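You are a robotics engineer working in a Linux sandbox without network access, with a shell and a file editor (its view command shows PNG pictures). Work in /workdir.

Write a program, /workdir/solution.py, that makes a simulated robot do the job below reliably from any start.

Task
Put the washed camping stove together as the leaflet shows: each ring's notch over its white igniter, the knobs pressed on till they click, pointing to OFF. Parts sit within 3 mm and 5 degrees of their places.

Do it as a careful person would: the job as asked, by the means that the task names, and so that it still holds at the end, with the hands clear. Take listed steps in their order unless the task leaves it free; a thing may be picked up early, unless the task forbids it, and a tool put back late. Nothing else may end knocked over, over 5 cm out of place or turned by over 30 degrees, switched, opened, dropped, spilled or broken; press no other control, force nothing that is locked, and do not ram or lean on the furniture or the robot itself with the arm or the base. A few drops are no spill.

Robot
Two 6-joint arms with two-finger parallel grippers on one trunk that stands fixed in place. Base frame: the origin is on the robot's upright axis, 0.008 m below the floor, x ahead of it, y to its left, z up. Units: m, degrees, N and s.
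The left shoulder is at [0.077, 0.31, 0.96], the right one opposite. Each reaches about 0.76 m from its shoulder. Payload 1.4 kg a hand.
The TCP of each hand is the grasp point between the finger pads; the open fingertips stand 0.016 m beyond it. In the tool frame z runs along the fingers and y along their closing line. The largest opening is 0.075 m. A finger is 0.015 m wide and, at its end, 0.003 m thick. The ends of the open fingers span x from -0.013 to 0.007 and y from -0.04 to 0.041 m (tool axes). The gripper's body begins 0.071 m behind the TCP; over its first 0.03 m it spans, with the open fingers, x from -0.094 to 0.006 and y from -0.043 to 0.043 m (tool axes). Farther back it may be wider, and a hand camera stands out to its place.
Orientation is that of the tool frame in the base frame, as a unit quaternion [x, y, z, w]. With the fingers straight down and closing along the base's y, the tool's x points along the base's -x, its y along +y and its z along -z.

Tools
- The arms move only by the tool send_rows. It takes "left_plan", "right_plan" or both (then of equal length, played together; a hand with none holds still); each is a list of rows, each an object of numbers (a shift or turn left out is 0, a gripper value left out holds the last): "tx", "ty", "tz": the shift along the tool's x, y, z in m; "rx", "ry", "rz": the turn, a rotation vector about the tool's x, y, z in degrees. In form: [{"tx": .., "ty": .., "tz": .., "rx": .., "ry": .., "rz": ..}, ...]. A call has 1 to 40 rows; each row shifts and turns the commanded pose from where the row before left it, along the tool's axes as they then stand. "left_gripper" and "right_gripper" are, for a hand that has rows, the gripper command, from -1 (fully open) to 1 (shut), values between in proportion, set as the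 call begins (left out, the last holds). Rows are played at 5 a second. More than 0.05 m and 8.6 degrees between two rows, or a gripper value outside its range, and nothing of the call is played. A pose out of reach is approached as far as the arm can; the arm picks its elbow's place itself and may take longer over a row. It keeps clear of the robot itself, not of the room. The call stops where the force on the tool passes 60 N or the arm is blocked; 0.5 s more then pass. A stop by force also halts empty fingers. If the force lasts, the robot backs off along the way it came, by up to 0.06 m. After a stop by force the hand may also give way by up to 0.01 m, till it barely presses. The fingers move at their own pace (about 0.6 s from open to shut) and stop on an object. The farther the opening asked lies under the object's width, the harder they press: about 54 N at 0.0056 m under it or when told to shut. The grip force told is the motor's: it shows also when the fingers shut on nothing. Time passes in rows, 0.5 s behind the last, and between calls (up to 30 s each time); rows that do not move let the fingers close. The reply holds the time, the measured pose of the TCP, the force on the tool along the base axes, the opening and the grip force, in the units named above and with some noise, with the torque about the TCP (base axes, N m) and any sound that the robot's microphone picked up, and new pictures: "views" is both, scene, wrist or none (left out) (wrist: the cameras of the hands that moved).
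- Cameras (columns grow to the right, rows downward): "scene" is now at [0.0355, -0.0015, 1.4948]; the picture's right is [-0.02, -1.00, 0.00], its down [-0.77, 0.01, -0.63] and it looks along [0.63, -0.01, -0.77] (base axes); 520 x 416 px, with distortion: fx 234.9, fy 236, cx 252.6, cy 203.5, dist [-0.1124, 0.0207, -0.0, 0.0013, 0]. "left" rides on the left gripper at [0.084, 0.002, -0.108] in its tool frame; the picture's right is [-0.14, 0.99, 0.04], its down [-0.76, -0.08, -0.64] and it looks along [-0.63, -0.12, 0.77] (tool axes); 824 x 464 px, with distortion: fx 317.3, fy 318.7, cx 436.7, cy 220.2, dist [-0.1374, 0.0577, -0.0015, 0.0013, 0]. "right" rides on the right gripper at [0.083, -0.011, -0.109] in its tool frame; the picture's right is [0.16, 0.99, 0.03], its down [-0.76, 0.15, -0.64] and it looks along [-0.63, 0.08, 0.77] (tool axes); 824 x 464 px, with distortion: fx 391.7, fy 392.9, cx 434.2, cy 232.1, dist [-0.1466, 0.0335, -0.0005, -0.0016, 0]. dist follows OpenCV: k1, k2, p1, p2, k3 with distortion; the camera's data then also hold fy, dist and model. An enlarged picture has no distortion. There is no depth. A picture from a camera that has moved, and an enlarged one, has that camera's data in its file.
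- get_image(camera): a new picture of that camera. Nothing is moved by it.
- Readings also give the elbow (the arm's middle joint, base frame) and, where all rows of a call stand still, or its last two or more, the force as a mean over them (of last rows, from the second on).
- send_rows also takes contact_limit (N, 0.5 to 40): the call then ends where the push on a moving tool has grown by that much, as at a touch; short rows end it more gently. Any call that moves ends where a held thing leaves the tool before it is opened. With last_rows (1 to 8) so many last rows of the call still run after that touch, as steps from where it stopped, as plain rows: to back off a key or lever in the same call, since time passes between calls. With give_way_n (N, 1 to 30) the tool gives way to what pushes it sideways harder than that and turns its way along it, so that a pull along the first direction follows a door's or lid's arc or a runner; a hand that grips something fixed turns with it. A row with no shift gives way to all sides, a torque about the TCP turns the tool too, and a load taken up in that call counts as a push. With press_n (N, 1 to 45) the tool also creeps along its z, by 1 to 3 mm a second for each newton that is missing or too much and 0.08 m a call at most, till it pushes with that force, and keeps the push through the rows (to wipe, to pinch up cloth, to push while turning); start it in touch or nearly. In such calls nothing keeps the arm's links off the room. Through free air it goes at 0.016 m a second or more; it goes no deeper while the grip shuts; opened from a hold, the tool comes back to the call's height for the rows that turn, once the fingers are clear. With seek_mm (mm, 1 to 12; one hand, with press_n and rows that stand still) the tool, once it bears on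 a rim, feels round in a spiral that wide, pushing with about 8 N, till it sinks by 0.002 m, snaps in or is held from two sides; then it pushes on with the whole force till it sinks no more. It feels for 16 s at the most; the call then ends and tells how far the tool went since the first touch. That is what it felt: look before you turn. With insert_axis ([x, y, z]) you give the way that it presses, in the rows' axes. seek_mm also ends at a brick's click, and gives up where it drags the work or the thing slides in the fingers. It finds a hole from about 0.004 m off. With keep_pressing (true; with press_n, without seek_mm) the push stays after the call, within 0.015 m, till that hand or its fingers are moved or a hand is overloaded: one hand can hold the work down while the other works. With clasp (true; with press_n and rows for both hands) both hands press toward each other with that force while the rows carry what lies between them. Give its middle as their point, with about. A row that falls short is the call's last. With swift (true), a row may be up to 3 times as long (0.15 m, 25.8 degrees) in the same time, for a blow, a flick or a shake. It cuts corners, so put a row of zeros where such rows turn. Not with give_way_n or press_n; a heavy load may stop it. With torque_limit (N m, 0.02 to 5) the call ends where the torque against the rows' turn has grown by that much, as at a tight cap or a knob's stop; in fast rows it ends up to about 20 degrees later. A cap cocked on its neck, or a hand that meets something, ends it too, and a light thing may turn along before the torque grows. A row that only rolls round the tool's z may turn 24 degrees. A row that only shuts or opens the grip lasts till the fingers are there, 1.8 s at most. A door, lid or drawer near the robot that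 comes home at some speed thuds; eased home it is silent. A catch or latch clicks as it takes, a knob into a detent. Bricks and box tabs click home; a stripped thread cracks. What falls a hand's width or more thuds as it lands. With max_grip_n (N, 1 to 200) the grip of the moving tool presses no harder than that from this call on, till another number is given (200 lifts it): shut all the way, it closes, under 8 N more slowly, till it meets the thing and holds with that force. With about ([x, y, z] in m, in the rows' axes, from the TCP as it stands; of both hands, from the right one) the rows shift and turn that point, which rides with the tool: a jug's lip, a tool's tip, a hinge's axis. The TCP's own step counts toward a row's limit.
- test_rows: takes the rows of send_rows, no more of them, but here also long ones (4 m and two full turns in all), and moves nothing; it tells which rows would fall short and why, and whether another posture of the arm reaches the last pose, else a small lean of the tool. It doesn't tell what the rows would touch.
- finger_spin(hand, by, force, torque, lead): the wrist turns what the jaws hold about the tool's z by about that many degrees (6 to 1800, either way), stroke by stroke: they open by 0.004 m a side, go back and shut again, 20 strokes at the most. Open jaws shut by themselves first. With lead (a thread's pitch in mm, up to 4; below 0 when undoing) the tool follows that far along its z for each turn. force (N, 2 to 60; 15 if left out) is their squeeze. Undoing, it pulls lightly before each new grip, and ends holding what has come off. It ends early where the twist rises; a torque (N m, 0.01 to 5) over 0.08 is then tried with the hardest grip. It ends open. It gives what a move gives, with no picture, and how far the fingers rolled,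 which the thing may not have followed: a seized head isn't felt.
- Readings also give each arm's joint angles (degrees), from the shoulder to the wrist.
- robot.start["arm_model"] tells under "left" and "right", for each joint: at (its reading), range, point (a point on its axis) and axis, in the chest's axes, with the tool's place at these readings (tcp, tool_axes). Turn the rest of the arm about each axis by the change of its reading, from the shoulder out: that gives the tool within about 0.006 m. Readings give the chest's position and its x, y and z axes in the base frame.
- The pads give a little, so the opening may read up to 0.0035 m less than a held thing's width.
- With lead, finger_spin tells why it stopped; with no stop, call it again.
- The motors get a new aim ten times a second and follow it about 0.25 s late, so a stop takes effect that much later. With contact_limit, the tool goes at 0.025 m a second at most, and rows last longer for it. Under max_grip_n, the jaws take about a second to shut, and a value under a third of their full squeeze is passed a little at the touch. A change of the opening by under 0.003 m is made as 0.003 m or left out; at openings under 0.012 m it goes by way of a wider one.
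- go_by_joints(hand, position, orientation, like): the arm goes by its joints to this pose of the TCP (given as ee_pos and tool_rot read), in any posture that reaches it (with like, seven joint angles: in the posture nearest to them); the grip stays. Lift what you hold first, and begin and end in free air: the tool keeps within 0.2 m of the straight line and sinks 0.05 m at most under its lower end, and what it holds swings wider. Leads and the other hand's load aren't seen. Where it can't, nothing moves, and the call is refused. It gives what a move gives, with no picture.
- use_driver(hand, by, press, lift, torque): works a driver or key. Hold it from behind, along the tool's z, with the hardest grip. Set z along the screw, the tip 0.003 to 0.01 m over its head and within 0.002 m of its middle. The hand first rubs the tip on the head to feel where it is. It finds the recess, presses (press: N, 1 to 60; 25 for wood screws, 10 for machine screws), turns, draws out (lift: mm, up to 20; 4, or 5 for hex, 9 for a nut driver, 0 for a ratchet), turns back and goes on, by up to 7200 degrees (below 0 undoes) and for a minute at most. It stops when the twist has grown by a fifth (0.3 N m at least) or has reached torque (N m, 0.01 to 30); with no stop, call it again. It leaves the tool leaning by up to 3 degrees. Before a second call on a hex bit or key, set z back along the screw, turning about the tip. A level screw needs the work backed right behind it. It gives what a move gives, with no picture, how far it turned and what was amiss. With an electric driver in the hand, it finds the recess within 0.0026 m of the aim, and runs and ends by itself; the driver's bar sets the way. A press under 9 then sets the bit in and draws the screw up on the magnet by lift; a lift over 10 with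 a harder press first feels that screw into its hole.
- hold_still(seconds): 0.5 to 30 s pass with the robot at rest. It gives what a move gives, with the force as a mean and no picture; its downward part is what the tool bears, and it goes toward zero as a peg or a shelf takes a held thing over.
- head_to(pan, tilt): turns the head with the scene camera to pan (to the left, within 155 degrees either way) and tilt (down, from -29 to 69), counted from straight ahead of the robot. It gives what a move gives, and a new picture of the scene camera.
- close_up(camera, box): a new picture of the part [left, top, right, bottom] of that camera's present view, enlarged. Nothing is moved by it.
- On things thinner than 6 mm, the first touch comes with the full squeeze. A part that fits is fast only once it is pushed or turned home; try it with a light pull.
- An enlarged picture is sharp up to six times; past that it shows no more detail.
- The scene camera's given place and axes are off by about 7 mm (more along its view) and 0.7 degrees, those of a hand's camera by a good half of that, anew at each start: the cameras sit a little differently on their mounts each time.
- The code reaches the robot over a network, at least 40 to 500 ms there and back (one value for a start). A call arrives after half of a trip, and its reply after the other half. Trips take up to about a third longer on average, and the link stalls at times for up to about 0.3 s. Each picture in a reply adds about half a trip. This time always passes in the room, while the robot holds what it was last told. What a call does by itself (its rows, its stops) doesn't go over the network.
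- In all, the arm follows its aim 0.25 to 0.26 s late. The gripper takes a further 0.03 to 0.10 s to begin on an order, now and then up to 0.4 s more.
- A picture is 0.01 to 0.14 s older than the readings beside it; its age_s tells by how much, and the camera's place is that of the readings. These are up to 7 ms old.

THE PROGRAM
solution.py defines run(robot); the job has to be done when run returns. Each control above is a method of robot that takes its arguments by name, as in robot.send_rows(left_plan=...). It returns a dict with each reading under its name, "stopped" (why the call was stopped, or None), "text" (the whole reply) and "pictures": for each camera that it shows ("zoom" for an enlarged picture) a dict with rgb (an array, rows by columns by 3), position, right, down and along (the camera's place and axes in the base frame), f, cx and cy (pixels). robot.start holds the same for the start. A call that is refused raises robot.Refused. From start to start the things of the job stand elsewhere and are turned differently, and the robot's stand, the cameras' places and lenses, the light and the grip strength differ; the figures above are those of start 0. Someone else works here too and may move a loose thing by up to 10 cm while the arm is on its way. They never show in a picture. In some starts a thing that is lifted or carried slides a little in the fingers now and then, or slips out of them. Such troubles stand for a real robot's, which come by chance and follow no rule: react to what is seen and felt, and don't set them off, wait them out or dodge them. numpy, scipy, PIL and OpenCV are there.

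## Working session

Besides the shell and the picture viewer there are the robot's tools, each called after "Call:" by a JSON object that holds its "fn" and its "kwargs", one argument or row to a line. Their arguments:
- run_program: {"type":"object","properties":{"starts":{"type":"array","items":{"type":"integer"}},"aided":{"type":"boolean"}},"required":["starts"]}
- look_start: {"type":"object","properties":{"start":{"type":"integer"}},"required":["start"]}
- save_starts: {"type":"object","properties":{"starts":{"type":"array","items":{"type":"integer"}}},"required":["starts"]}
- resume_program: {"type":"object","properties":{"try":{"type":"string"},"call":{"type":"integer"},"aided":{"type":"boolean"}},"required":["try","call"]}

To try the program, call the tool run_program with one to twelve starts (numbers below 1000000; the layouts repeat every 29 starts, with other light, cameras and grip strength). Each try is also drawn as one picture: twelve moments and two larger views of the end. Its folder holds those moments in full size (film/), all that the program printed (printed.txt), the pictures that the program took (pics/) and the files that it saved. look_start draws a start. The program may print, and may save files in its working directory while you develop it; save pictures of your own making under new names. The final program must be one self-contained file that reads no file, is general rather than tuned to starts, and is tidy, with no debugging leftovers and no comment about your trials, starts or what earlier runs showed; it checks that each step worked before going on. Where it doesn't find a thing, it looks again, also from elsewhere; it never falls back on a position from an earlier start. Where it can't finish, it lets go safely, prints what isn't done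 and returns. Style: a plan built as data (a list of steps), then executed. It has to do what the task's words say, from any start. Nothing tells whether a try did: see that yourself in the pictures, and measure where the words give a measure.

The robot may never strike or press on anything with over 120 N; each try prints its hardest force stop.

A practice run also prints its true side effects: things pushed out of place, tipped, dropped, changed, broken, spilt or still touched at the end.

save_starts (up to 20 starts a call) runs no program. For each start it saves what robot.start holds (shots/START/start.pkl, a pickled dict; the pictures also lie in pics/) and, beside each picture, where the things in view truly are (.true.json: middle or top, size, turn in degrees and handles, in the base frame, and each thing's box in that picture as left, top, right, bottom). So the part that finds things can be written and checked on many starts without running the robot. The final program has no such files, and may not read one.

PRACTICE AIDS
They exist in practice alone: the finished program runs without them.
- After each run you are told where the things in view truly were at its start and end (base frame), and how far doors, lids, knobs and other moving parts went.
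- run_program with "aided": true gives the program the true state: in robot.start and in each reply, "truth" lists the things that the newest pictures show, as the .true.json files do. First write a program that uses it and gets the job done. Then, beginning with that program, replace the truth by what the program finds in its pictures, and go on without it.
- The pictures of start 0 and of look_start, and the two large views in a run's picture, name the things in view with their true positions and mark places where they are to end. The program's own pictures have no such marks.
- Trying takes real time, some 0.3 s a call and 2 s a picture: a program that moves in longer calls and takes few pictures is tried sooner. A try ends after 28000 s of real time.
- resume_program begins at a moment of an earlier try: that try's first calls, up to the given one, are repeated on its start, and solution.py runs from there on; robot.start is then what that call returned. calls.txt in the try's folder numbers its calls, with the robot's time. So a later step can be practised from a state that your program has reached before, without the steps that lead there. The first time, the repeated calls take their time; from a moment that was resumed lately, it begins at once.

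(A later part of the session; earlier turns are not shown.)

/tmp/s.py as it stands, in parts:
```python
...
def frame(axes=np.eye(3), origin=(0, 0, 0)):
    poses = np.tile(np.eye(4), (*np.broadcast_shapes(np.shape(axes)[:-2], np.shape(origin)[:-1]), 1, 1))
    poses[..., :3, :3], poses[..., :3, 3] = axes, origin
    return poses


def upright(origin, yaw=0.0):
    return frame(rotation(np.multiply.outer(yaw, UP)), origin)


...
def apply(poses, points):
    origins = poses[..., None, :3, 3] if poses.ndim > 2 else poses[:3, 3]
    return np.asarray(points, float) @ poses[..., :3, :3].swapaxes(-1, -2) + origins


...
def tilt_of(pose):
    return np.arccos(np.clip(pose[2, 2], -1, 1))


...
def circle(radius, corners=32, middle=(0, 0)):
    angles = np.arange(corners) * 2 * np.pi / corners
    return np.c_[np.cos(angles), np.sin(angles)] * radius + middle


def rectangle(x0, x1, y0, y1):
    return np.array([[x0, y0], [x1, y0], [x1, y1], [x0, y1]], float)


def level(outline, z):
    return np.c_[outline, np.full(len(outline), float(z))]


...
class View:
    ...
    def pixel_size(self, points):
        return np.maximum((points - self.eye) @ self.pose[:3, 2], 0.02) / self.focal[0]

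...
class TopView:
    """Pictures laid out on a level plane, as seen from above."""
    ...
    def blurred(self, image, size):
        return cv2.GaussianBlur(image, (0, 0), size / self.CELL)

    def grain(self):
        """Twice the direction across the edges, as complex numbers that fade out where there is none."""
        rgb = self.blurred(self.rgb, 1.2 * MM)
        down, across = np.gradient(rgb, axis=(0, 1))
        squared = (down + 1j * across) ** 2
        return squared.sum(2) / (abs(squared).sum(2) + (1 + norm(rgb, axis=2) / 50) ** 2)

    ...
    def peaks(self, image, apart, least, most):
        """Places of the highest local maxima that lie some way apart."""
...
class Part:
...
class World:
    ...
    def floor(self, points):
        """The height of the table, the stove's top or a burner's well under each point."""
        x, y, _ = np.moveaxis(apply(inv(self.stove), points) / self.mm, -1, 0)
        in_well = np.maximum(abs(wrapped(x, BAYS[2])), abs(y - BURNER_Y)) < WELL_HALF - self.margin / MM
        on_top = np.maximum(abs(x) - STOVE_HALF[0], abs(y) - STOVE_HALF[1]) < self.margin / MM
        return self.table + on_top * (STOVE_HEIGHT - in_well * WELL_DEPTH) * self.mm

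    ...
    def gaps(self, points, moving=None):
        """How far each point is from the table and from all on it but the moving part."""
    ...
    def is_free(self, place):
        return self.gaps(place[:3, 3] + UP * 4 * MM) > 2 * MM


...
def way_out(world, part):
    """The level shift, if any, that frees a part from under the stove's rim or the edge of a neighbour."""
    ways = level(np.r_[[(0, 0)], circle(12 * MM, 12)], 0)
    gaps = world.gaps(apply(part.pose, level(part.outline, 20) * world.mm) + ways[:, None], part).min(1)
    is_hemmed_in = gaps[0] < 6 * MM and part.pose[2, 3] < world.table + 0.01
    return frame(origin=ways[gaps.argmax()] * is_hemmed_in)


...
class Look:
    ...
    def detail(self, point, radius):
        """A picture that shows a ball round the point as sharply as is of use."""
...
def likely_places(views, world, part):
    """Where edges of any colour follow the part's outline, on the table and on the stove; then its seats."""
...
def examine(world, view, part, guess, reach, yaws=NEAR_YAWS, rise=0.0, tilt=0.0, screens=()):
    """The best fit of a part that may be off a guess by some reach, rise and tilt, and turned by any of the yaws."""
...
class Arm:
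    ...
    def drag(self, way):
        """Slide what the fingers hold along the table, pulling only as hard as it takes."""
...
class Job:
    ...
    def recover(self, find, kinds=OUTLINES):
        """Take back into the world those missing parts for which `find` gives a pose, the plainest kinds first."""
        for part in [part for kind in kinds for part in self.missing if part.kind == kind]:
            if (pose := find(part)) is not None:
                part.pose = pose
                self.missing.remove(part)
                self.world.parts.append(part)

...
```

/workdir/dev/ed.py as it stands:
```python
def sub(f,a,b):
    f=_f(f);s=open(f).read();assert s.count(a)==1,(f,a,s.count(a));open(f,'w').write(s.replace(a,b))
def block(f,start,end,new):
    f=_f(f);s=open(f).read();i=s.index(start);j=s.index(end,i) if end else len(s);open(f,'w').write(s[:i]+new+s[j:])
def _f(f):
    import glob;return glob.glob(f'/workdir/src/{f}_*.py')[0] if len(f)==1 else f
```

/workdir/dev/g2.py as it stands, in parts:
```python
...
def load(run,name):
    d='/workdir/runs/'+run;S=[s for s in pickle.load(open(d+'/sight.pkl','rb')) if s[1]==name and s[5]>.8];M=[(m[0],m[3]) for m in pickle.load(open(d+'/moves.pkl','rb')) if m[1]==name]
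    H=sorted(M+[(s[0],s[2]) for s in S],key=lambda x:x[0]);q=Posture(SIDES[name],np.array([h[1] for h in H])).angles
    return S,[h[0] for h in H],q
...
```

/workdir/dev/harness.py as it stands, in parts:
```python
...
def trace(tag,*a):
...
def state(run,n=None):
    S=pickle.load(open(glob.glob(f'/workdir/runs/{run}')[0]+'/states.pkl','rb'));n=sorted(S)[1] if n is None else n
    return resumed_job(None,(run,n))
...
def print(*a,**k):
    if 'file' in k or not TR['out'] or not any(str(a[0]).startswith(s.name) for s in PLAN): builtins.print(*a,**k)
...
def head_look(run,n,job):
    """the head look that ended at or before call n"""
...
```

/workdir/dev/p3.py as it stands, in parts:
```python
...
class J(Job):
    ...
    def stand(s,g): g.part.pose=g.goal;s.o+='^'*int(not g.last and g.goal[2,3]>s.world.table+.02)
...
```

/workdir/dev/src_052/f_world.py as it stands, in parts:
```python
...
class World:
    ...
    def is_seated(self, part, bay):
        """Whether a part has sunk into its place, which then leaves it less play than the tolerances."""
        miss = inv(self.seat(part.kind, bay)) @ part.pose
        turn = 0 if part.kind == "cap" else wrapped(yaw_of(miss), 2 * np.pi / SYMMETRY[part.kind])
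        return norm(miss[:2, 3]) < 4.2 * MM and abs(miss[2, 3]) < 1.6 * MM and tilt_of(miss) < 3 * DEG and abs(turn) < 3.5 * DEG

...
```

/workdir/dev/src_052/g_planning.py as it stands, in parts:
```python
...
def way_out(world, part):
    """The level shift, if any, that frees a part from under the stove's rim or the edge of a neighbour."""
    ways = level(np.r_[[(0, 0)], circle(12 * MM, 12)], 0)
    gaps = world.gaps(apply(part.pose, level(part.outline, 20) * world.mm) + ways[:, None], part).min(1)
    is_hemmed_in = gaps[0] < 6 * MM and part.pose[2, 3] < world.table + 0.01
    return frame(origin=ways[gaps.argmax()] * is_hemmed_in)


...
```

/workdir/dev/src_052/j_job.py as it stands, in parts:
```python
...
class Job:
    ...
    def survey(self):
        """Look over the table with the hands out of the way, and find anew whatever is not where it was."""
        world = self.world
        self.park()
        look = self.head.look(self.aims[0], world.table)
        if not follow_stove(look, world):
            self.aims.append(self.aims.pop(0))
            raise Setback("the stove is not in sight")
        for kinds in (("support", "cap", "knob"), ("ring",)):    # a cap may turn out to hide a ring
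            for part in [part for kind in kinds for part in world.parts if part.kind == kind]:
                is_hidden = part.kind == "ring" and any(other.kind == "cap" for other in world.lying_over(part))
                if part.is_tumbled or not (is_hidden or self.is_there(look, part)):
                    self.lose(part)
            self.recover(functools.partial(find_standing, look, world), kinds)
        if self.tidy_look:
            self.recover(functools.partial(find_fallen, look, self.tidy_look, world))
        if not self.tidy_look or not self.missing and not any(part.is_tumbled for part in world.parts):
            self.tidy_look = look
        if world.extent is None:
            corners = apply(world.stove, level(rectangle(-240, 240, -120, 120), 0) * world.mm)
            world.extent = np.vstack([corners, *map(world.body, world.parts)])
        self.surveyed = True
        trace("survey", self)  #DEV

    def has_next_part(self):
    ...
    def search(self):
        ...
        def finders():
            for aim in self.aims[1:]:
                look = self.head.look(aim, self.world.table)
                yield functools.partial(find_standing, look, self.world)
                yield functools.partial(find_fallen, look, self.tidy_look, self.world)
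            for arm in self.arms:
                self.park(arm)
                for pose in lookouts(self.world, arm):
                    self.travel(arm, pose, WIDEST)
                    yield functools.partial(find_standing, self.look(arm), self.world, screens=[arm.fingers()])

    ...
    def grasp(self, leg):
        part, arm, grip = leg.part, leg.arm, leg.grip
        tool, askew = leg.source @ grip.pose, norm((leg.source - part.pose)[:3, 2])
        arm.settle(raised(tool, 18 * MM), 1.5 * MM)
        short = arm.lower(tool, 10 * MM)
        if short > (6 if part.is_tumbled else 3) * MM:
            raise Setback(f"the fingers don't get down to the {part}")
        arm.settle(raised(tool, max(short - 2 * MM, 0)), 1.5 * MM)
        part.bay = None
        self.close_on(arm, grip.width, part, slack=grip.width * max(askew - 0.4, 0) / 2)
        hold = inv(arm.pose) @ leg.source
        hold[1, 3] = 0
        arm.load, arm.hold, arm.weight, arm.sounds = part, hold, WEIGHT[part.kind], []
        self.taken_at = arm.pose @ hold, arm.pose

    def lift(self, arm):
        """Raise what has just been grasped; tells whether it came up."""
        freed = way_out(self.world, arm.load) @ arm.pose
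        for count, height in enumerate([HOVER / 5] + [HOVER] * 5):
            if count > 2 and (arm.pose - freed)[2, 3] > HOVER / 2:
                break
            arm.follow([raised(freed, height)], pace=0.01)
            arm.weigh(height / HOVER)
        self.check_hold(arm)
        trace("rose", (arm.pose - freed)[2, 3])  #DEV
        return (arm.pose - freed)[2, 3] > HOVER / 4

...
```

```bash
cd /workdir && python - <<'E'
import json,glob
f=glob.glob('shots/2/pics/*scene*.true.json')[0]
T=json.load(open(f))
for t in (T if isinstance(T,list) else T['things']):
    if 'stove' in t['name'] and 'knob' not in t['name'] or 'support' in t['name']: print(t)
E
ls runs/052_start60/pics | awk -F_ '$1>=598 && $1<=640' | head -40; ls runs/052_start60 | head -20; cat dev/mont.py
```

```text
{'name': 'pan support', 'centre': [0.442, 0.634, 0.756], 'size': [0.139, 0.139, 0.049], 'yaw': -179.0, 'tilt': 0, 'foot_top_z': [0.731, 0.78], 'box': [81, 173, 129, 210]}
{'name': 'pan support', 'centre': [0.66, 0.648, 0.756], 'size': [0.139, 0.139, 0.049], 'yaw': 26.0, 'tilt': 0, 'foot_top_z': [0.731, 0.78]}
{'name': 'pan support', 'centre': [0.695, -0.12, 0.756], 'size': [0.139, 0.139, 0.049], 'yaw': -71.0, 'tilt': 0, 'foot_top_z': [0.731, 0.78], 'box': [316, 145, 348, 177]}
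{'name': 'camping stove', 'centre': [0.608, 0.206, 0.772], 'size': [0.519, 0.283, 0.081], 'yaw': -87.0, 'tilt': 0, 'foot_top_z': [0.731, 0.813], 'box': [145, 135, 317, 216]}
611_left.json
611_left.png
613_left.json
613_left.png
620_left.json
620_left.png
625_left.json
625_left.png
630_left.json
630_left.png
631_left.json
631_left.png
632_zoom.json
632_zoom.png
634_scene.json
634_scene.png
635_zoom.json
635_zoom.png
636_zoom.json
636_zoom.png
637_zoom.json
637_zoom.png
639_right.json
639_right.png
640_zoom.json
640_zoom.png
calls.txt
film
film.png
log.pkl
looks.pkl
moves.pkl
o056_spot.jpg
o059_spot.jpg
o070_hold.jpg
o086_spot.jpg
o092_spot.jpg
o094_stove.jpg
o095_spot.jpg
o105_stove.jpg
o106_hold.jpg
o109_hold.jpg
o113_hold.jpg
o127_hold.jpg
o133_spot.jpg
o144_stove.jpg
import sys,numpy as np,PIL.Image as I
def mont(fs,out,n=3,scale=1):
    L=[np.array(I.open(f).convert('RGB')) if isinstance(f,str) else f for f in fs]
    h=max(a.shape[0] for a in L);w=max(a.shape[1] for a in L)
    L=[np.pad(a,((0,h-a.shape[0]),(0,w-a.shape[1]),(0,0))) for a in L]
    while len(L)%n: L.append(L[0]*0)
    im=I.fromarray(np.vstack([np.hstack(L[i:i+n]) for i in range(0,len(L),n)]))
    if scale!=1: im=im.resize((int(im.width*scale),int(im.height*scale)),I.LANCZOS)
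    im.save(out)
if __name__=='__main__':
    mont(sys.argv[4:],sys.argv[1],int(sys.argv[2]),float(sys.argv[3]))
```

```bash
cd /workdir/runs/052_start60 && ls o59* o60* o61* o63* o64*; python ../../dev/mont.py /tmp/m.png 2 0.8 o599_spot.jpg o613_hold.jpg o639_spot.jpg $(ls ../052_start65/o439_hold.jpg)
```

```text
o599_spot.jpg
o601_spot.jpg
o613_hold.jpg
o616_stove.jpg
o639_spot.jpg
o641_spot.jpg
o641_stove.jpg
```

View /tmp/m.png

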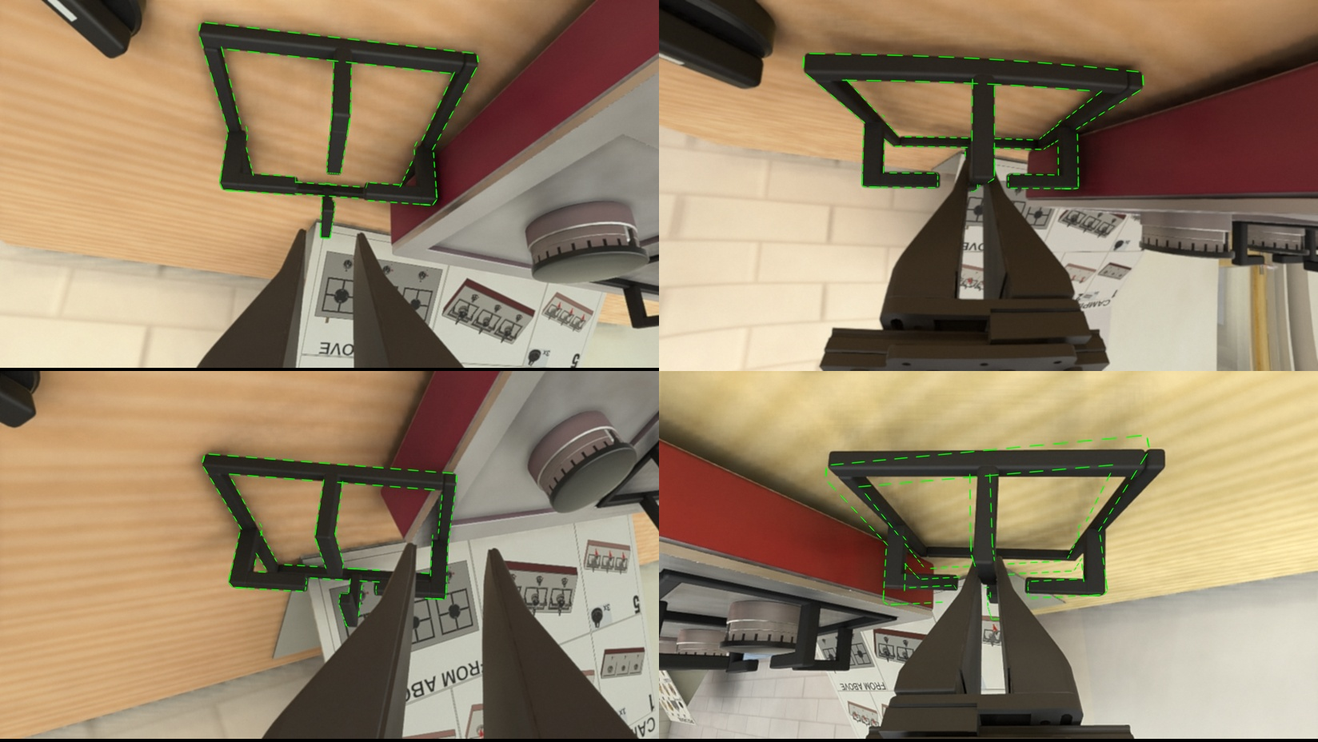

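```bash
cd /workdir/runs/052_start62 && ls pics | grep scene | head -8; python ../../dev/mont.py /tmp/m.png 1 1.5 pics/$(ls pics | grep scene.png | sed -n 3p); cd /workdir; sed -n 1,140p src/h_survey.py; grep -n "PARKED" src/e_kinematics.py
```

```text
000_scene.json
000_scene.png
004_scene.json
004_scene.png
005_scene.json
005_scene.png
049_scene.json
049_scene.png
# ---------------------------------------------------------------- looking over the table

CONVINCING = 0.62        # the least quality of a fit that is believed
LEAST_MERIT = {"ring": 1.2, "cap": 1.65, "knob": 1.65, "support": 1.65}    # the same for a fallen part
FINE = np.array([2.5, 1.2, 0.8, 0.8]) * MM
NEAR_YAWS = {"ring": range(-6, 7, 2), "cap": [0], "knob": [-10, 0, 10], "support": [-3, 0, 3]}
EVERY_YAW = {"ring": range(0, 360, 2), "cap": [0], "knob": range(0, 360, 10), "support": range(-45, 45, 3)}
# How high the outlines of a part lie that show from above, and how far inside its radius.
OUTLINES = {"support": (4, [-1, 8]), "cap": (7, [-1]), "knob": (5, [-2]), "ring": (22, [0, 8, 15])}


def take_picture(robot, camera, box=None):
    if box is None:
        return View(robot.get_image(camera=camera)["pictures"][camera])
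    return View(robot.close_up(camera=camera, box=[int(edge) for edge in box])["pictures"]["zoom"])


def spun(pose, degrees):
    return pose @ upright((0, 0, 0), np.asarray(degrees) * DEG)


class Look:
    """What a camera sees from one place: a whole picture, and enlarged ones as they are needed."""

    def __init__(self, camera):
        self.camera = camera
        self.whole = camera.picture()
        self.tiles, self.details = [], []

    def enlarged(self, pixel, zoom):
        size = np.round(self.whole.size / zoom)
        corner = np.round(np.clip(pixel - size / 2, 0, self.whole.size - size))
        return self.camera.picture(np.r_[corner, corner + size])

    @property
    def views(self):
        return [self.whole, *self.tiles]

    def best_view(self, point):
        """The tile that has the point farthest from its border, else the whole picture."""
        def room(view):
            pixel = view.project(point)
            return 20 if view is self.whole else min(*pixel, *(view.size - pixel))
        return max(self.views, key=room)

    def detail(self, point, radius):
        """A picture that shows a ball round the point as sharply as is of use."""
        for view in self.details:
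            if view.holds(view.project(point), radius / view.pixel_size(point)):
                return view
        pixel = self.whole.pixel_size(point)
        zoom = min(self.whole.size[1] * pixel / (2 * radius), pixel / (0.1 * MM), 6)
        if zoom < 1.3:
            return self.whole
        self.details.append(self.enlarged(self.whole.project(point), zoom))
        return self.details[-1]


class Head:
    """The scene camera."""

    def __init__(self, robot):
        self.robot, self.aim = robot, None
        self.tilt_error, self.eye = np.eye(4), None

    def picture(self, box=None):
        view = take_picture(self.robot, "scene", box)
        view.pose = view.told @ self.tilt_error
        return view

    def look(self, aim, height):
        """A look with three tiles along the band of the table that the arms can reach."""
        if aim != self.aim:
            self.robot.head_to(pan=aim[0], tilt=aim[1])
            self.aim = aim
        look = Look(self)
        row = look.whole.project(apply(upright((0, 0, height), aim[0] * DEG), (0.52, 0, 0)))[1]
        look.tiles = [look.enlarged((column, row), 2.7) for column in np.linspace(0, look.whole.size[0], 3)]
        return look


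def find_stove(look, height):
    """The world with just the stove in it, if the head's look shows it."""
    spread, found = [0.02] * 3 + [0.02, 0.02, 0.1], []
    for pose, scale in stove_guesses(look.views, height):
        for sizes in itertools.permutations(RING_RADIUS):
            result = fit(look.tiles, shape_of("stove", sizes, scale), pose, spread, np.array([6, 4, 2, 2]) * MM)
            found.append((result.share * (result.count > 120), World(result.pose, scale, sizes)))
        if max(share for share, _ in found) > 0.8:
            break
    share, world = max(found, key=lambda pair: pair[0], default=(0, None))
    trace("found", share, world and world.sizes, result)  #DEV
    if share < 0.6:
        return None
    views = [look.detail(world.on_stove(x, 0, 0)[:3, 3], 0.17) for x in (-120, 120)]
    world.stove = fit(views, world.shape(), world.stove, spread, np.array([3, 2, 1]) * MM).pose
    return world


def follow_stove(look, world):
    """Keep up with the stove if it has slid over the table; tells whether the head's look shows it."""
    def fit_from(pose):
        return fit(look.tiles, world.shape(), pose, [0.02, 0.02, 1e-5, 1e-5, 1e-5, 0.1],
                   np.array([6, 4, 2, 2]) * MM, world.screens())

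    best = fit_from(world.stove)
    if best.share < 0.75:
        fits = [fit_from(pose) for pose, _ in stove_guesses(look.views, world.stove[2, 3])]
        best = max(fits + [best], key=lambda result: result.count)
    trace("follow", best, offset(world.stove, best.pose))  #DEV
    if best.share > 0.5 and distance(world.stove, best.pose) > 1.2 * MM:
        world.move_stove(best.pose)
    return best.share > 0.5


def likely_places(views, world, part):
    """Where edges of any colour follow the part's outline, on the table and on the stove; then its seats."""
    height, insets = OUTLINES[part.kind]
    for floor in (world.table, world.stove[2, 3]):
        top = TopView(views, floor + height * world.mm)
        grain, scores = top.grain(), []
        reach = int(1.6 * part.radius * world.mm / top.CELL)
        cells = np.dstack(np.indices([2 * reach + 1] * 2)) - reach
        squares = (abs(cells @ rotation(UP * yaw * DEG)[:2, :2]).max(2) for yaw in range(0, 90, 4))
        for radii in squares if part.kind == "support" else [norm(cells, axis=2)]:
            weights = sum(np.exp(-((radii * top.CELL / world.mm - part.radius + inset) / 1.5) ** 2) for inset in insets)
            pattern = (np.dstack(np.gradient(radii)) @ [1, 1j]) ** 2 * weights / weights.sum()
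            scores.append(correlate(grain, pattern.astype(np.complex64), "same", "fft").real)
        points = top.peaks(top.blurred(np.max(scores, 0), 3 * MM), 0.03, 0.18, 24)
        places = [upright([*point[:2], world.floor(point)]) for point in points]
        yield from [place for place in places if abs(place[2, 3] - floor) < 0.01 and world.is_free(place)][:8]
    yield from (world.seat(part.kind, bay) for bay in world.empty_bays(part.kind))


def notch_bearing(view, ring, pose, mm, screens):
    """How many degrees round from a ring's -y its plain top face looks cut."""
    rims = np.vstack([level(circle(ring.radius - inset, 360), RING_TOP) for inset in (3.2, 4.2, 5.2)])
    points = apply(spun(pose, -90), rims * mm)
    colours = sample(view.rgb, view.project(points).reshape(3, 360, 2)).astype(float)
    usual = median_filter(colours, (1, 61, 1), mode="wrap")
5:PARKED = np.array([0.145, 0.535, 1.02])    # where the left hand waits
```

View /tmp/m.png

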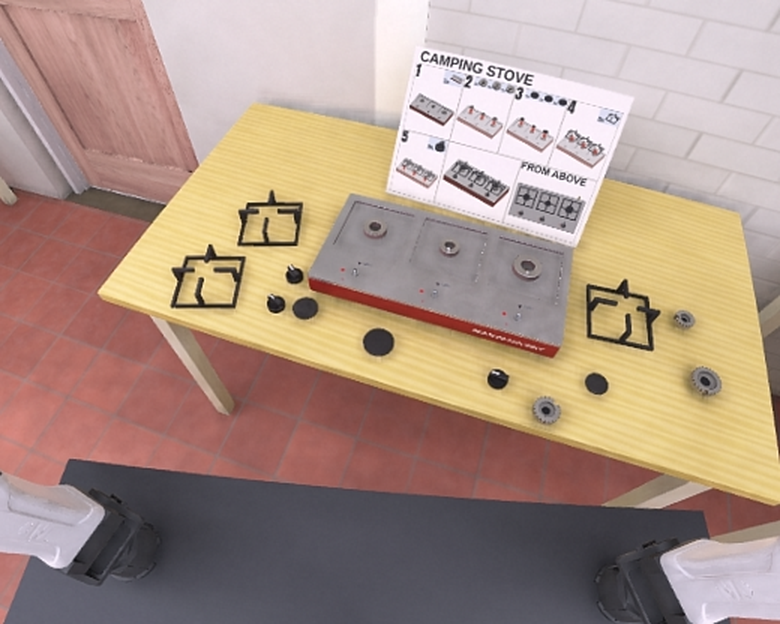

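```bash
cd /workdir; sed -n 140,301p src/h_survey.py; grep -n "class TopView" -A48 src/d_vision.py; grep -n "def head_look" -A22 dev/harness.py; grep -n "def state" -A16 dev/harness.py
```

```text
    usual = median_filter(colours, (1, 61, 1), mode="wrap")
    odd = np.minimum(norm(colours - usual, axis=2) / (norm(usual, axis=2) + 30), 0.2)
    odd *= in_sight(points, view.eye, screens).reshape(3, 360)
    return wrapped(uniform_filter1d(odd.mean(0), round(NOTCH / (ring.radius - 4.2) / DEG), mode="wrap").argmax(), 360)


def best_of(fits):
    return max(fits, key=lambda result: result.quality, default=Fit(np.eye(4)))


def contour_fits(world, view, part, poses, reach, screens, most=16):
    """Fits of a part's outlines and creases, begun from those of the poses that match best within some reach."""
    shape, step = world.shape(part).untoned(), max(reach / 7, 1 * MM)
    return [fit([view], shape, pose, [5 * MM, 5 * MM, 2 * MM] + [10 * DEG] * 3, np.r_[2 * step, FINE], screens,
                frame(origin=world.middle(replace(part, pose=pose))))
            for _, pose in match(view, shape, poses, shifts(reach, step), step / 2.2, screens)[:most]]


def contour_fit_near(world, view, part, pose, reach, screens):
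    poses = turns(6 * DEG, 6 * DEG, world.middle(replace(part, pose=pose))) @ pose
    return best_of(contour_fits(world, view, part, poses, reach, screens, most=5))


def attitudes(kind):
    """Evenly spread ways in which a fallen part may be turned."""
    most, step, spins = {"knob": (180, 18, range(0, 180, 30)), "support": (32, 8, range(0, 90, 8))}.get(kind, (180, 15, [0]))
    angles = [(bearing, tilt, spin) for tilt in range(0, most + 1, step) for spin in spins
              for bearing in np.linspace(0, 360, 1 + int(360 / step * np.sin(tilt * DEG)), endpoint=False)]
    return Rotation.from_euler("ZYZ", angles, degrees=True).as_matrix()


def fallen_fit(world, view, part, place, screens):
    """The merit and the fit of the likeliest of all the ways in which a part may rest on about a place."""
    def merit(result):
        is_steady = any(abs(tilt_of(result.pose) / DEG - tilt) < 5 for tilt in LYING.get(part.kind, [0]))
        height = abs(result.pose[2, 3] - world.floor(result.pose[:3, 3]))
        return (result.quality + result.count / 350 + 0.1 * is_steady - 4 * height) * (result.count > 35)

    def likeness(result):
        """How well the part's dark and light patches, such as a ring's slots, agree with the picture."""
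        poses = spun(result.pose, range(0, 360, 4) if part.kind == "ring" else [0])
        matches = match(view, world.shape(part), poses, shifts(1 * MM, 1 * MM), 0.4 * MM, screens)
        return max([0.3] + [score for score, _ in matches])

    axes, half = attitudes(part.kind), HEIGHT[part.kind] / 2 * world.mm
    poses = frame(axes, place + half * (UP - axes[:, :, 2]))
    sunk = place[2] - apply(poses, part.hull * world.mm)[..., 2].min(1)
    poses = frame(origin=np.outer(sunk, (view.eye - place) / (view.eye - place)[2])) @ poses
    fits = sorted(contour_fits(world, view, part, poses, (7 + part.radius / 3) * MM, screens), key=merit)[-5:]
    fits += [contour_fit_near(world, view, part, result.pose, 5 * MM, screens) for result in fits]
    return max(((merit(result) + likeness(result), result) for result in fits if result.quality > 0.55 and result.count > 35),
               key=lambda pair: pair[0], default=(0, Fit(np.eye(4))))


def either_side_up(world, view, part, pose, screens):
    """A cap has much the same outline either side up: it lies upside down if its spigot shows."""
    if part.kind != "cap":
        return pose
    poses = sorted([pose, pose @ frame(rotation((0, np.pi, 0)), 2 * WAIST["cap"] * world.mm * UP)], key=tilt_of)
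    plain, spigot = (fit([view], world.shape(part).untoned(), guess, [2 * MM, 2 * MM, 0.3 * MM, 0.01, 0.01, 1e-5],
                         FINE[1:], screens).quality for guess in poses)
    trace("side", plain, spigot)  #DEV
    return poses[int(spigot > 0.7 * plain)]


def examine(world, view, part, guess, reach, yaws=NEAR_YAWS, rise=0.0, tilt=0.0, screens=()):
    """The best fit of a part that may be off a guess by some reach, rise and tilt, and turned by any of the yaws."""
    shape, screens = world.shape(part), [*screens, *world.screens(part)]
    if replace(part, pose=guess).is_tumbled:
        best = contour_fit_near(world, view, part, guess, reach, screens)
        if best.quality < CONVINCING:
            body = world.body(replace(part, pose=guess))
            best = best_of([best, fallen_fit(world, view, part, np.r_[body.mean(0)[:2], body[:, 2].min()], screens)[1]])
        return replace(best, pose=either_side_up(world, view, part, best.pose, screens))
    step = max(reach / 6, 1.3 * view.pixel_size(guess[:3, 3]))
    spread = [5 * MM] * 2 + [rise + 0.3 * MM] + [tilt + 0.2 * DEG] * 2 + [1e-5 if part.kind == "cap" else 10 * DEG]

    def fit_from(pose):
        return fit([view], shape, pose, spread, FINE[part.kind == "ring":], screens, about=pose)

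    tilts = frame(rotation(grid(tilt, 2 * step / (part.radius * world.mm), np.eye(3)[:2])))
    poses = (spun(guess, yaws[part.kind])[:, None] @ tilts).reshape(-1, 4, 4)
    moves = (shifts(reach, step)[:, None] @ shifts(rise, step, [UP])).reshape(-1, 4, 4)
    best = best_of(fit_from(pose) for _, pose in match(view, shape, poses, moves, step / 2.6, screens, keep=2)[:5])
    if part.kind == "ring" and best.quality > 0.4:
        bearing = notch_bearing(view, part, best.pose, world.mm, screens)
        if abs(bearing) > 7:
            turned = best_of(map(fit_from, spun(best.pose, [bearing - 2, bearing + 2])))
            trace("notch", bearing, best, turned)  #DEV
            best = turned if turned.quality > best.quality - 0.05 else best
    return best


def examine_held(world, view, part, fingers, lead):
    """The fit of a part in the fingers; one that has slid or swivelled there must be better by some lead."""
    shape = world.shape(part).untoned() if part.is_tumbled else world.shape(part)
    screens = [fingers, *world.screens(part)]
    pads = fingers[1] @ frame(origin=(0, 0, 0.01))

    def fit_from(pose):
        return fit([view], shape, pose, [1 * MM, 0.5 * MM, 1 * MM, 1 * DEG, 3 * DEG, 1 * DEG], FINE, screens, pads)

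    unmoved = fit_from(part.pose)
    if unmoved.quality + lead > 0.95:
        return unmoved
    swivels = pads @ frame(rotation(grid(40 * DEG, 2 * DEG, np.eye(3)[1:2]))) @ inv(pads) @ part.pose
    matches = match(view, shape, swivels, shifts(12 * MM, 1.5 * MM, pads[:3, [0, 2]].T), 0.6 * MM, screens)
    nearby = sorted(matches, key=lambda pair: 2.5 * distance(part.pose, pair[1]) - pair[0])
    fits = [fit_from(pose) for _, pose in nearby[:6] + matches[:3]]
    better = [result for result in fits if result.quality > unmoved.quality + lead and result.count > unmoved.count]
    return max(better, key=lambda result: result.quality - 2.5 * distance(part.pose, result.pose), default=unmoved)


def turn_under_cap(world, view, ring, fingers):
    """How far a ring is turned on its burner, as told by the slots that peep out under the cap; 0 if none do."""
    slimmer = frame(np.diag([0.9, 0.9, 1]), 1 * MM * UP)
    parts = [replace(part, pose=part.pose @ slimmer) if part.kind == "cap" else part for part in world.parts]
    result = examine(replace(world, parts=parts), view, ring, ring.pose, 2 * MM, rise=1 * MM, screens=[fingers])
    return yaw_of(inv(world.stove) @ result.pose) * (result.quality > 0.4)


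def find_standing(look, world, part, screens=()):
    """The pose of a part that a look shows level on the table or the stove, else None."""
    for place in likely_places(look.views, world, part):
        view = look.detail(place[:3, 3], 1.9 * part.radius * world.mm)
        result = examine(world, view, part, place, 10 * MM, EVERY_YAW, screens=screens)
        trace("lead", str(part), place[:3, 3], result)  #DEV
        if result.quality > CONVINCING:
            return either_side_up(world, view, part, result.pose, [*screens, *world.screens(part)])
    return None


def changed_places(look, earlier, world, part):
    """For each thing that has appeared since an earlier look, the plainest first, where the part could rest to be it."""
    lift, eye = HEIGHT[part.kind] / 2 * world.mm, look.whole.eye
    top, before = (TopView(some.views, world.table + lift) for some in (look, earlier))
    now, then = (top.blurred(view.rgb, 1.2 * MM) for view in (top, before))
    change = norm(now - now.clip(cv2.erode(then, None), cv2.dilate(then, None)), axis=2) / (norm(then, axis=2) + 60)
    news = abs(top.grain()) * cv2.dilate((change > 0.06).astype(np.float32), top.disc(5 * MM)) * before.known
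    news *= (top.points[..., 0] > TRUNK[0] + 0.08) & (norm((abs(top.points) - SHOULDER)[..., :2], axis=2) < FARTHEST)
    for hand in (PARKED * [1, side, 1] for side in SIDES.values()):
        news *= unit(top.points - eye) @ unit(hand - eye) < np.cos(0.12 / norm(hand - eye))
    on_table = eye + (top.points[news > 0] - eye) * (eye[2] - world.table) / (eye[2] - top.height)
    news[news > 0] *= np.where(in_sight(on_table, eye, world.screens(), 3 * MM), 1, 0.25)
    for point in top.peaks(top.blurred(news, 0.8 * part.radius * world.mm), 0.04, 0.27, 4):
        trace("news", point, top.at(top.blurred(news, 0.8 * part.radius * world.mm), point[None]))  #DEV
        ray = point - lift * UP + np.outer(np.arange(0.16, -0.01, -0.002), unit(eye - point))
        below = [world.gaps(ray) < 0, ray[:, 2] < world.floor(ray)]
        below += [ray[:, 2] < world.table] * (part.kind == "support")    # it may lean on the stove
        rests = np.argmax(below, axis=1)
        yield from ray[rests[np.diff(rests, append=np.inf) > 4]]


def find_fallen(look, earlier, world, part):
    """The pose of a part that has come to lie anyhow since an earlier look from the same place, else None."""
    screens, found = world.screens(part), []
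    for place in changed_places(look, earlier, world, part):
        view = look.detail(place + HEIGHT[part.kind] / 2 * world.mm * UP, 1.9 * part.radius * world.mm)
        found.append((*fallen_fit(world, view, part, place, screens), view))
        trace("fallen", str(part), place, f"{found[-1][0]:.2f}:{found[-1][1].quality:.2f}/{found[-1][1].count}/{tilt_of(found[-1][1].pose) / DEG:.0f}")  #DEV
    merit, result, view = max(found, key=lambda entry: entry[0], default=(0, None, None))
    return either_side_up(world, view, part, result.pose, screens) if merit > LEAST_MERIT[part.kind] else None
184:class TopView:
185-    """Pictures laid out on a level plane, as seen from above."""
186-
187-    CORNER, CELL, CELLS = np.array([0.14, -0.9]), 1.6 * MM, (510, 1150)
188-
189-    def __init__(self, views, height):
190-        self.height = height
191-        self.points = self.place(np.dstack(np.indices(self.CELLS)))
192-        self.rgb = np.zeros((*self.CELLS, 3), np.float32)
193-        self.known = np.zeros(self.CELLS, bool)
194-        for view in views:
195-            pixels = view.project(self.points)
196-            inside = view.holds(pixels)
197-            self.rgb[inside] = sample(view.rgb, pixels)[inside]
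198-            self.known |= inside
199-
200-    def place(self, cells):
201-        flat = self.CORNER + cells * self.CELL
202-        return np.concatenate([flat, np.full_like(flat[..., :1], self.height)], -1)
203-
204-    def at(self, image, points):
205-        return sample(image, ((points[..., :2] - self.CORNER) / self.CELL)[None, :, ::-1])[0]
206-
207-    def blurred(self, image, size):
208-        return cv2.GaussianBlur(image, (0, 0), size / self.CELL)
209-
210-    def grain(self):
211-        """Twice the direction across the edges, as complex numbers that fade out where there is none."""
212-        rgb = self.blurred(self.rgb, 1.2 * MM)
213-        down, across = np.gradient(rgb, axis=(0, 1))
214-        squared = (down + 1j * across) ** 2
215-        return squared.sum(2) / (abs(squared).sum(2) + (1 + norm(rgb, axis=2) / 50) ** 2)
216-
217-    def disc(self, size):
218-        return cv2.getStructuringElement(cv2.MORPH_ELLIPSE, (int(size / self.CELL) | 1,) * 2)
219-
220-    def peaks(self, image, apart, least, most):
221-        """Places of the highest local maxima that lie some way apart."""
222-        cells = np.argwhere((image >= cv2.dilate(image, self.disc(apart))) & (image > least) & self.known)
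223-        chosen = []
224-        for point in self.place(cells[np.argsort(-image[tuple(cells.T)])]):
225-            if len(chosen) < most and all(norm(point - other) > apart for other in chosen):
226-                chosen.append(point)
227-        return chosen
228-
229-
230-def stove_guesses(views, height):
231-    """(pose, scale) at which the red dots on the stove's top would explain small red spots."""
232-    top = TopView(views, height)
129:def head_look(run,n,job):
130-    """the head look that ended at or before call n"""
131-    d=glob.glob(f'/workdir/runs/{run}')[0];L=pickle.load(open(d+'/log.pkl','rb'));F=pic_files(d,L)
132-    i=max(k for k in range(n+1) if L[k][0]=='get_image' and L[k][1]['camera']=='scene');V=[]
133-    while i<len(L) and (not V or L[i][0]=='close_up'):
134-        p=list(L[i][2]['pictures'].values())[0];v=View({**p,'rgb':np.array(PIL.Image.open(F[i]).convert('RGB'))});v.pose=v.told@job.head.tilt_error;V.append(v);i+=1
135-    k=Look.__new__(Look);k.whole,k.tiles,k.details=V[0],V[1:4],V[4:];k.truth=next((L[q][2]['truth'] for q in range(i-len(V),-1,-1) if len(L[q][2].get('truth') or [])>=13),None)
136-    k.enlarged=lambda px,z:k.tiles[int(np.clip(px[0]//174,0,2))];return k
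118:def state(run,n=None):
119-    S=pickle.load(open(glob.glob(f'/workdir/runs/{run}')[0]+'/states.pkl','rb'));n=sorted(S)[1] if n is None else n
120-    return resumed_job(None,(run,n))
121-import builtins
122-def print(*a,**k):
123-    if 'file' in k or not TR['out'] or not any(str(a[0]).startswith(s.name) for s in PLAN): builtins.print(*a,**k)
124-def crop_look(l,pose=None,w=170,h=110):
125-    v=l['view'];pose=l['pose'] if pose is None else pose
126-    im=overlay(v,[(l['world'].shape(l['part']),pose)],screens=[l['fingers']]);c=np.clip(v.project(l['guess'][:3,3]).astype(int),[w,h],v.size-[w,h])
127-    im=cv2.resize(im,(2*w,2*h),interpolation=cv2.INTER_AREA) if v.focal[0]>500 or l['kind']=='support' else im[c[1]-h:c[1]+h,c[0]-w:c[0]+w].copy()
128-    cv2.putText(im,f"{l['run'][9:]}/{l['n']}",(2,14),0,.5,(0,0,255));return im
129-def head_look(run,n,job):
130-    """the head look that ended at or before call n"""
131-    d=glob.glob(f'/workdir/runs/{run}')[0];L=pickle.load(open(d+'/log.pkl','rb'));F=pic_files(d,L)
132-    i=max(k for k in range(n+1) if L[k][0]=='get_image' and L[k][1]['camera']=='scene');V=[]
133-    while i<len(L) and (not V or L[i][0]=='close_up'):
134-        p=list(L[i][2]['pictures'].values())[0];v=View({**p,'rgb':np.array(PIL.Image.open(F[i]).convert('RGB'))});v.pose=v.told@job.head.tilt_error;V.append(v);i+=1
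```

```bash
cd /workdir/dev; cat > q1.py <<'E'
from lib import *
import lib
j=state('052_start62');w=j.world;k=head_look('052_start62',50,j)
part=Part('ring','small')
height, insets = OUTLINES[part.kind]
top=TopView(k.views,w.table+height*w.mm);grain=top.grain()
reach = int(1.6 * part.radius * w.mm / top.CELL)
cells = np.dstack(np.indices([2 * reach + 1] * 2)) - reach;radii=norm(cells,axis=2)
weights = sum(np.exp(-((radii * top.CELL / w.mm - part.radius + inset) / 1.5) ** 2) for inset in insets)
pattern = (np.dstack(np.gradient(radii)) @ [1, 1j]) ** 2 * weights / weights.sum()
S=top.blurred(correlate(grain, pattern.astype(np.complex64), "same", "fft").real,3*MM)
for p in top.peaks(S,.03,.1,24): print(p.round(3),top.at(S,p[None]).round(2),w.is_free(upright([*p[:2],w.floor(p)])))
E
python q1.py; grep "^5[0-9] lead small ring" ../runs/052_start62/trace.txt
```

```text
[ 0.39 -0.18  0.76] [0.49] False
[ 0.42 -0.56  0.76] [0.46] False
[ 0.34 -0.26  0.76] [0.43] False
[0.51 0.23 0.76] [0.42] False
[0.58 0.2  0.76] [0.41] False
[ 0.4  -0.35  0.76] [0.41] False
[ 0.68 -0.1   0.76] [0.35] True
[ 0.54 -0.55  0.76] [0.32] True
[ 0.5  -0.46  0.76] [0.29] False
[0.72 0.06 0.76] [0.29] True
[ 0.64 -0.26  0.76] [0.28] True
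[0.51 0.4  0.76] [0.28] False
[0.49 0.17 0.76] [0.28] False
[ 0.88 -0.21  0.76] [0.27] False
[0.67 0.31 0.76] [0.26] False
[ 0.85 -0.34  0.76] [0.24] False
[ 0.84 -0.2   0.76] [0.24] False
[0.43 0.02 0.76] [0.24] False
[ 0.89 -0.05  0.76] [0.24] False
[ 0.9  -0.17  0.76] [0.24] False
[0.59 0.41 0.76] [0.24] False
[0.75 0.92 0.76] [0.23] True
[0.3  0.26 0.76] [0.23] True
[ 0.58 -0.47  0.76] [0.22] False
50 lead small ring [ 0.34 -0.26  0.74] [sh 0.45 q 0.35 n 53]
50 lead small ring [ 0.54 -0.55  0.74] [sh 0.38 q 0.19 n 39]
51 lead small ring [0.75 0.92 0.74] [sh 0.21 q 0.10 n 21]
52 lead small ring [0.3  0.26 0.74] [sh 0.16 q 0.07 n 20]
53 lead small ring [0.68 0.06 0.79] [sh 0.24 q 0.14 n 26]
54 lead small ring [ 0.65 -0.09  0.79] [sh 0.20 q 0.10 n 22]
55 lead small ring [ 0.61 -0.24  0.79] [sh 0.15 q 0.11 n 17]
```

```bash
cd /workdir/dev; cat >> q1.py <<'E'
w.parts=[p for p in w.parts if p.kind!='ring']
for place in list(likely_places(k.views,w,part))[:4]:
    view=k.detail(place[:3,3],1.9*part.radius*w.mm)
    for r in (10,14,18):
        res=examine(w,view,part,place,r*MM,EVERY_YAW);print((place[:3,3]*1e3).round(0),r,round(res.quality,2),((res.pose-place)[:3,3]*1e3).round(1),round(view.pixel_size(place[:3,3])*1e3,2))
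E
python q1.py | tail -12
```

```text
[ 418. -564.  740.] 10 0.31 [-5.2  4.9  0. ] 0.51
[ 418. -564.  740.] 14 0.33 [-4.9  5.4  0. ] 0.51
[ 418. -564.  740.] 18 0.31 [-5.5  4.8  0. ] 0.51
[ 340. -260.  740.] 10 0.35 [-2.7 -2.1  0. ] 0.45
[ 340. -260.  740.] 14 0.33 [-2.6 -2.3 -0. ] 0.45
[ 340. -260.  740.] 18 0.33 [-2.6 -2.3 -0. ] 0.45
[ 538. -546.  740.] 10 0.19 [ 1.7 -7.6  0. ] 0.63
[ 538. -546.  740.] 14 0.91 [ 11.8 -14.4  -0. ] 0.63
[ 538. -546.  740.] 18 0.91 [ 11.8 -14.4  -0. ] 0.63
[746. 921. 740.] 10 0.1 [ 6.3  5.3 -0. ] 0.66
[746. 921. 740.] 14 0.05 [ 0.7 -3.4  0. ] 0.66
[746. 921. 740.] 18 0.07 [ 0.2 -4.1 -0. ] 0.66
```

```bash
cd /workdir/dev; python - <<'E'
from ed import *
sub('h','''    for place in likely_places(look.views, world, part):
        view = look.detail(place[:3, 3], 1.9 * part.radius * world.mm)
        result = examine(world, view, part, place, 10 * MM, EVERY_YAW, screens=screens)
''','''    for reach, place in itertools.product((10 * MM, 17 * MM), likely_places(look.views, world, part)):
        view = look.detail(place[:3, 3], 1.9 * part.radius * world.mm)
        result = examine(world, view, part, place, reach, EVERY_YAW, screens=screens)
''')
sub('j','''            for aim in self.aims[1:]:
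                look = self.head.look(aim, self.world.table)
                yield functools.partial(find_standing, look, self.world)
                yield functools.partial(find_fallen, look, self.tidy_look, self.world)
''','''            for aim in self.aims[1:]:
                yield functools.partial(find_standing, self.head.look(aim, self.world.table), self.world)
            for aim in self.aims[1:]:
                yield functools.partial(find_fallen, self.head.look(aim, self.world.table), self.tidy_look, self.world)
''')
sub('j','''        if self.tidy_look:
            self.recover(functools.partial(find_fallen, look, self.tidy_look, world))
        if not self.tidy_look or not self.missing and not any(part.is_tumbled for part in world.parts):
            self.tidy_look = look
        if world.extent is None:
            corners = apply(world.stove, level(rectangle(-240, 240, -120, 120), 0) * world.mm)
            world.extent = np.vstack([corners, *map(world.body, world.parts)])
        self.surveyed = True
        trace("survey", self)  #DEV
''','''        if self.tidy_look is None:
            self.take_stock(look)
        self.recover(functools.partial(find_fallen, look, self.tidy_look, world))
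        if not self.missing and not any(part.is_tumbled for part in world.parts):
            self.tidy_look = look
        self.surveyed = True
        trace("survey", self)  #DEV

    def take_stock(self, look):
        """Before anything is moved, look round for the parts that a look has missed, and note where things stand."""
        world = self.world
        for aim in self.aims[1:]:
            if self.missing:
                self.recover(functools.partial(find_standing, self.head.look(aim, world.table), world))
        corners = apply(world.stove, level(rectangle(-1, 1, -1, 1) * STOVE_HALF, 0) * world.mm)
        self.tidy_look, world.extent = look, np.vstack([corners, *map(world.body, world.parts)])
''')
sub('g','''    """The level shift, if any, that frees a part from under the stove's rim or the edge of a neighbour."""
    ways = level(np.r_[[(0, 0)], circle(12 * MM, 12)], 0)
''','''    """The level shift, if any, that frees a part from under the stove or the edge of a neighbour."""
    ways = level(np.vstack([circle(length * MM, 12) for length in range(0, 45, 8)]), 0)
''')
sub('g','''    return frame(origin=ways[gaps.argmax()] * is_hemmed_in)''','''    return ways[np.argmax(np.minimum(gaps, 9 * MM) - norm(ways, axis=1) / 10)] * is_hemmed_in''')
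sub('j','''        freed = way_out(self.world, arm.load) @ arm.pose
''','''        if (way := way_out(self.world, arm.load)).any():
            arm.drag(way)
        freed = arm.pose
        self.taken_at = freed @ arm.hold, freed
''')
sub('j','''        self.taken_at = arm.pose @ hold, arm.pose
''','')
sub('f','''        return norm(miss[:2, 3]) < 4.2 * MM and abs(miss[2, 3]) < 1.6 * MM and tilt_of(miss) < 3 * DEG and abs(turn) < 3.5 * DEG''','''        is_sunk = abs(miss[2, 3]) < 1.6 * MM and tilt_of(miss) < 3 * DEG
        return is_sunk and norm(miss[:2, 3]) < 4.2 * MM and abs(turn) < 3.5 * DEG''')
E
sed -n 60,128p harness.py; grep -nE "leg support" ../runs/052_start60/trace.txt ../runs/052_start65/trace.txt | cut -c1-150
```

```text
    def __getattr__(s,n):
        def g(**k):
            TR['n']+=1;o=getattr(s.r,n)(**k);heed(o)
            s.log.append((n,k,{**o,'pictures':{c:{a:b for a,b in p.items() if a!='rgb'} for c,p in o.get('pictures',{}).items()}}));return o
        return g
def pic_files(d,log):
    fs=sorted(glob.glob(d+'/pics/*.png'),key=lambda f:int(os.path.basename(f).split('_')[0]));fs=[f for f in fs if not os.path.basename(f).startswith('000_')]
    idx=[i for i,l in enumerate(log) if i and l[2].get('pictures')]
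    fs=fs[-len(idx):]
    return dict(zip(idx,fs))
class Replay:
    class Refused(Exception): pass
    def __init__(s,d,stop=10**9):
        s.d=d;s.log=pickle.load(open(d+'/log.pkl','rb'));s.start=s.log[0][2];s.stop=stop;heed(s.start)
        s.files=pic_files(d,s.log)
    def __getattr__(s,n):
        def g(**k):
            i=TR['n']+1;L=s.log
            if i>=min(len(L),s.stop): raise KeyboardInterrupt(f'replay ends at {i} {n}')
            sc=lambda j:0<j<len(L) and L[j][0]=='close_up' and L[j][1]['camera']=='scene'
            if n=='close_up' and k['camera']=='scene':
                lo=hi=i if sc(i) else i-1
                while sc(lo-1): lo-=1
                while sc(hi+1): hi+=1
                i=min(range(lo,hi+1),key=lambda j:norm(np.subtract(L[j][1]['box'],k['box'])));TR['n']=max(TR['n'],i)
            else:
                while sc(i): i+=1
                if n=='send_rows' and L[i][0]!=n: i-=1
                while n!='send_rows' and L[i][0]=='send_rows': i+=1
                if L[i][0]!=n: raise KeyboardInterrupt(f'replay ends at {i} {n}')
                TR['n']=i
            o=s.log[i][2];heed(o)
            return {**o,'pictures':{c:{**p,'rgb':np.array(PIL.Image.open(s.files[i]).convert('RGB'))} for c,p in o['pictures'].items()}}
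        return g
_init=Job.__init__
def _keep(s,r):
    if r.start['time_s']>0:
        s.__dict__=resumed_job(r).__dict__;s.upset=any(a.load for a in s.arms)
        if not hasattr(s,'tidy_look'): d,n=open('/workdir/dev/resume.txt').read().split();s.tidy_look=head_look(d,int(n),s)
    else: _init(s,r)
    TR['job']=s
Job.__init__=_keep
def dev_run(robot,main=None):
    r=Rec(robot);TR['out']=open('trace.txt','w');t=time.process_time()
    try: (main or run)(r)
    except Exception: e=traceback.format_exc();say(e);print(e[-300:])
    pickle.dump(r.log,open('log.pkl','wb'));pickle.dump(TR['moves'],open('moves.pkl','wb'));pickle.dump(TR['looks'],open('looks.pkl','wb'));pickle.dump(TR['states'],open('states.pkl','wb'));print('cpu',round(time.process_time()-t))

def looks(pattern,want=lambda l:True):
    for d in sorted(glob.glob(f'/workdir/runs/{pattern}*')):
        if not os.path.exists(d+'/looks.pkl'): continue
        F=pic_files(d,pickle.load(open(d+'/log.pkl','rb')))
        for l in pickle.load(open(d+'/looks.pkl','rb')):
            if want(l):
                v=View.__new__(View);v.__dict__=dict(l['view'],rgb=np.array(PIL.Image.open(F[l['n']]).convert('RGB')),cache={});l['view']=v;l['run']=os.path.basename(d)
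                l['world']=World(l['stove'],l['scale'],l['sizes'],[Part(*p) for p in l['parts']]);l['part']=Part(l['kind'],l['size'],l['guess']);l['fingers']=(finger_shape(round(l['width'],3)),l['tool'])
                yield l

def state(run,n=None):
    S=pickle.load(open(glob.glob(f'/workdir/runs/{run}')[0]+'/states.pkl','rb'));n=sorted(S)[1] if n is None else n
    return resumed_job(None,(run,n))
import builtins
def print(*a,**k):
    if 'file' in k or not TR['out'] or not any(str(a[0]).startswith(s.name) for s in PLAN): builtins.print(*a,**k)
def crop_look(l,pose=None,w=170,h=110):
    v=l['view'];pose=l['pose'] if pose is None else pose
    im=overlay(v,[(l['world'].shape(l['part']),pose)],screens=[l['fingers']]);c=np.clip(v.project(l['guess'][:3,3]).astype(int),[w,h],v.size-[w,h])
    im=cv2.resize(im,(2*w,2*h),interpolation=cv2.INTER_AREA) if v.focal[0]>500 or l['kind']=='support' else im[c[1]-h:c[1]+h,c[0]-w:c[0]+w].copy()
    cv2.putText(im,f"{l['run'][9:]}/{l['n']}",(2,14),0,.5,(0,0,255));return im
../runs/052_start60/trace.txt:765:507 leg support 1 left lean 27 w 8.1 open 20 head -0 from [0.44 0.63] to [0.63 0.2 ] last True
../runs/052_start60/trace.txt:844:548 leg support 0 left lean 45 w 8.1 open 20 head -0 from [0.66 0.64] to [0.62 0.37] last True
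../runs/052_start60/trace.txt:931:596 leg support 2 right lean 50 w 8.1 open 20 head -0 from [ 0.69 -0.12] to [0.64 0.04] last True
../runs/052_start60/trace.txt:998:636 leg support 2 right lean 55 w 8.1 open 20 head -0 from [ 0.74 -0.08] to [0.63 0.03] last True
../runs/052_start65/trace.txt:613:381 leg support 0 left lean 20 w 8.0 open 20 head -0 from [0.43 0.56] to [0.59 0.33] last True
../runs/052_start65/trace.txt:689:424 leg support 1 left lean 34 w 8.0 open 20 head -0 from [0.61 0.51] to [0.61 0.17] last True
../runs/052_start65/trace.txt:746:454 leg support 2 right lean 45 w 8.0 open 20 head -0 from [ 0.71 -0.17] to [0.63 0.  ] last True
../runs/052_start65/trace.txt:879:533 leg support 1 left lean 40 w 8.0 open 20 head -0 from [0.64 0.53] to [0.61 0.16] last True
```

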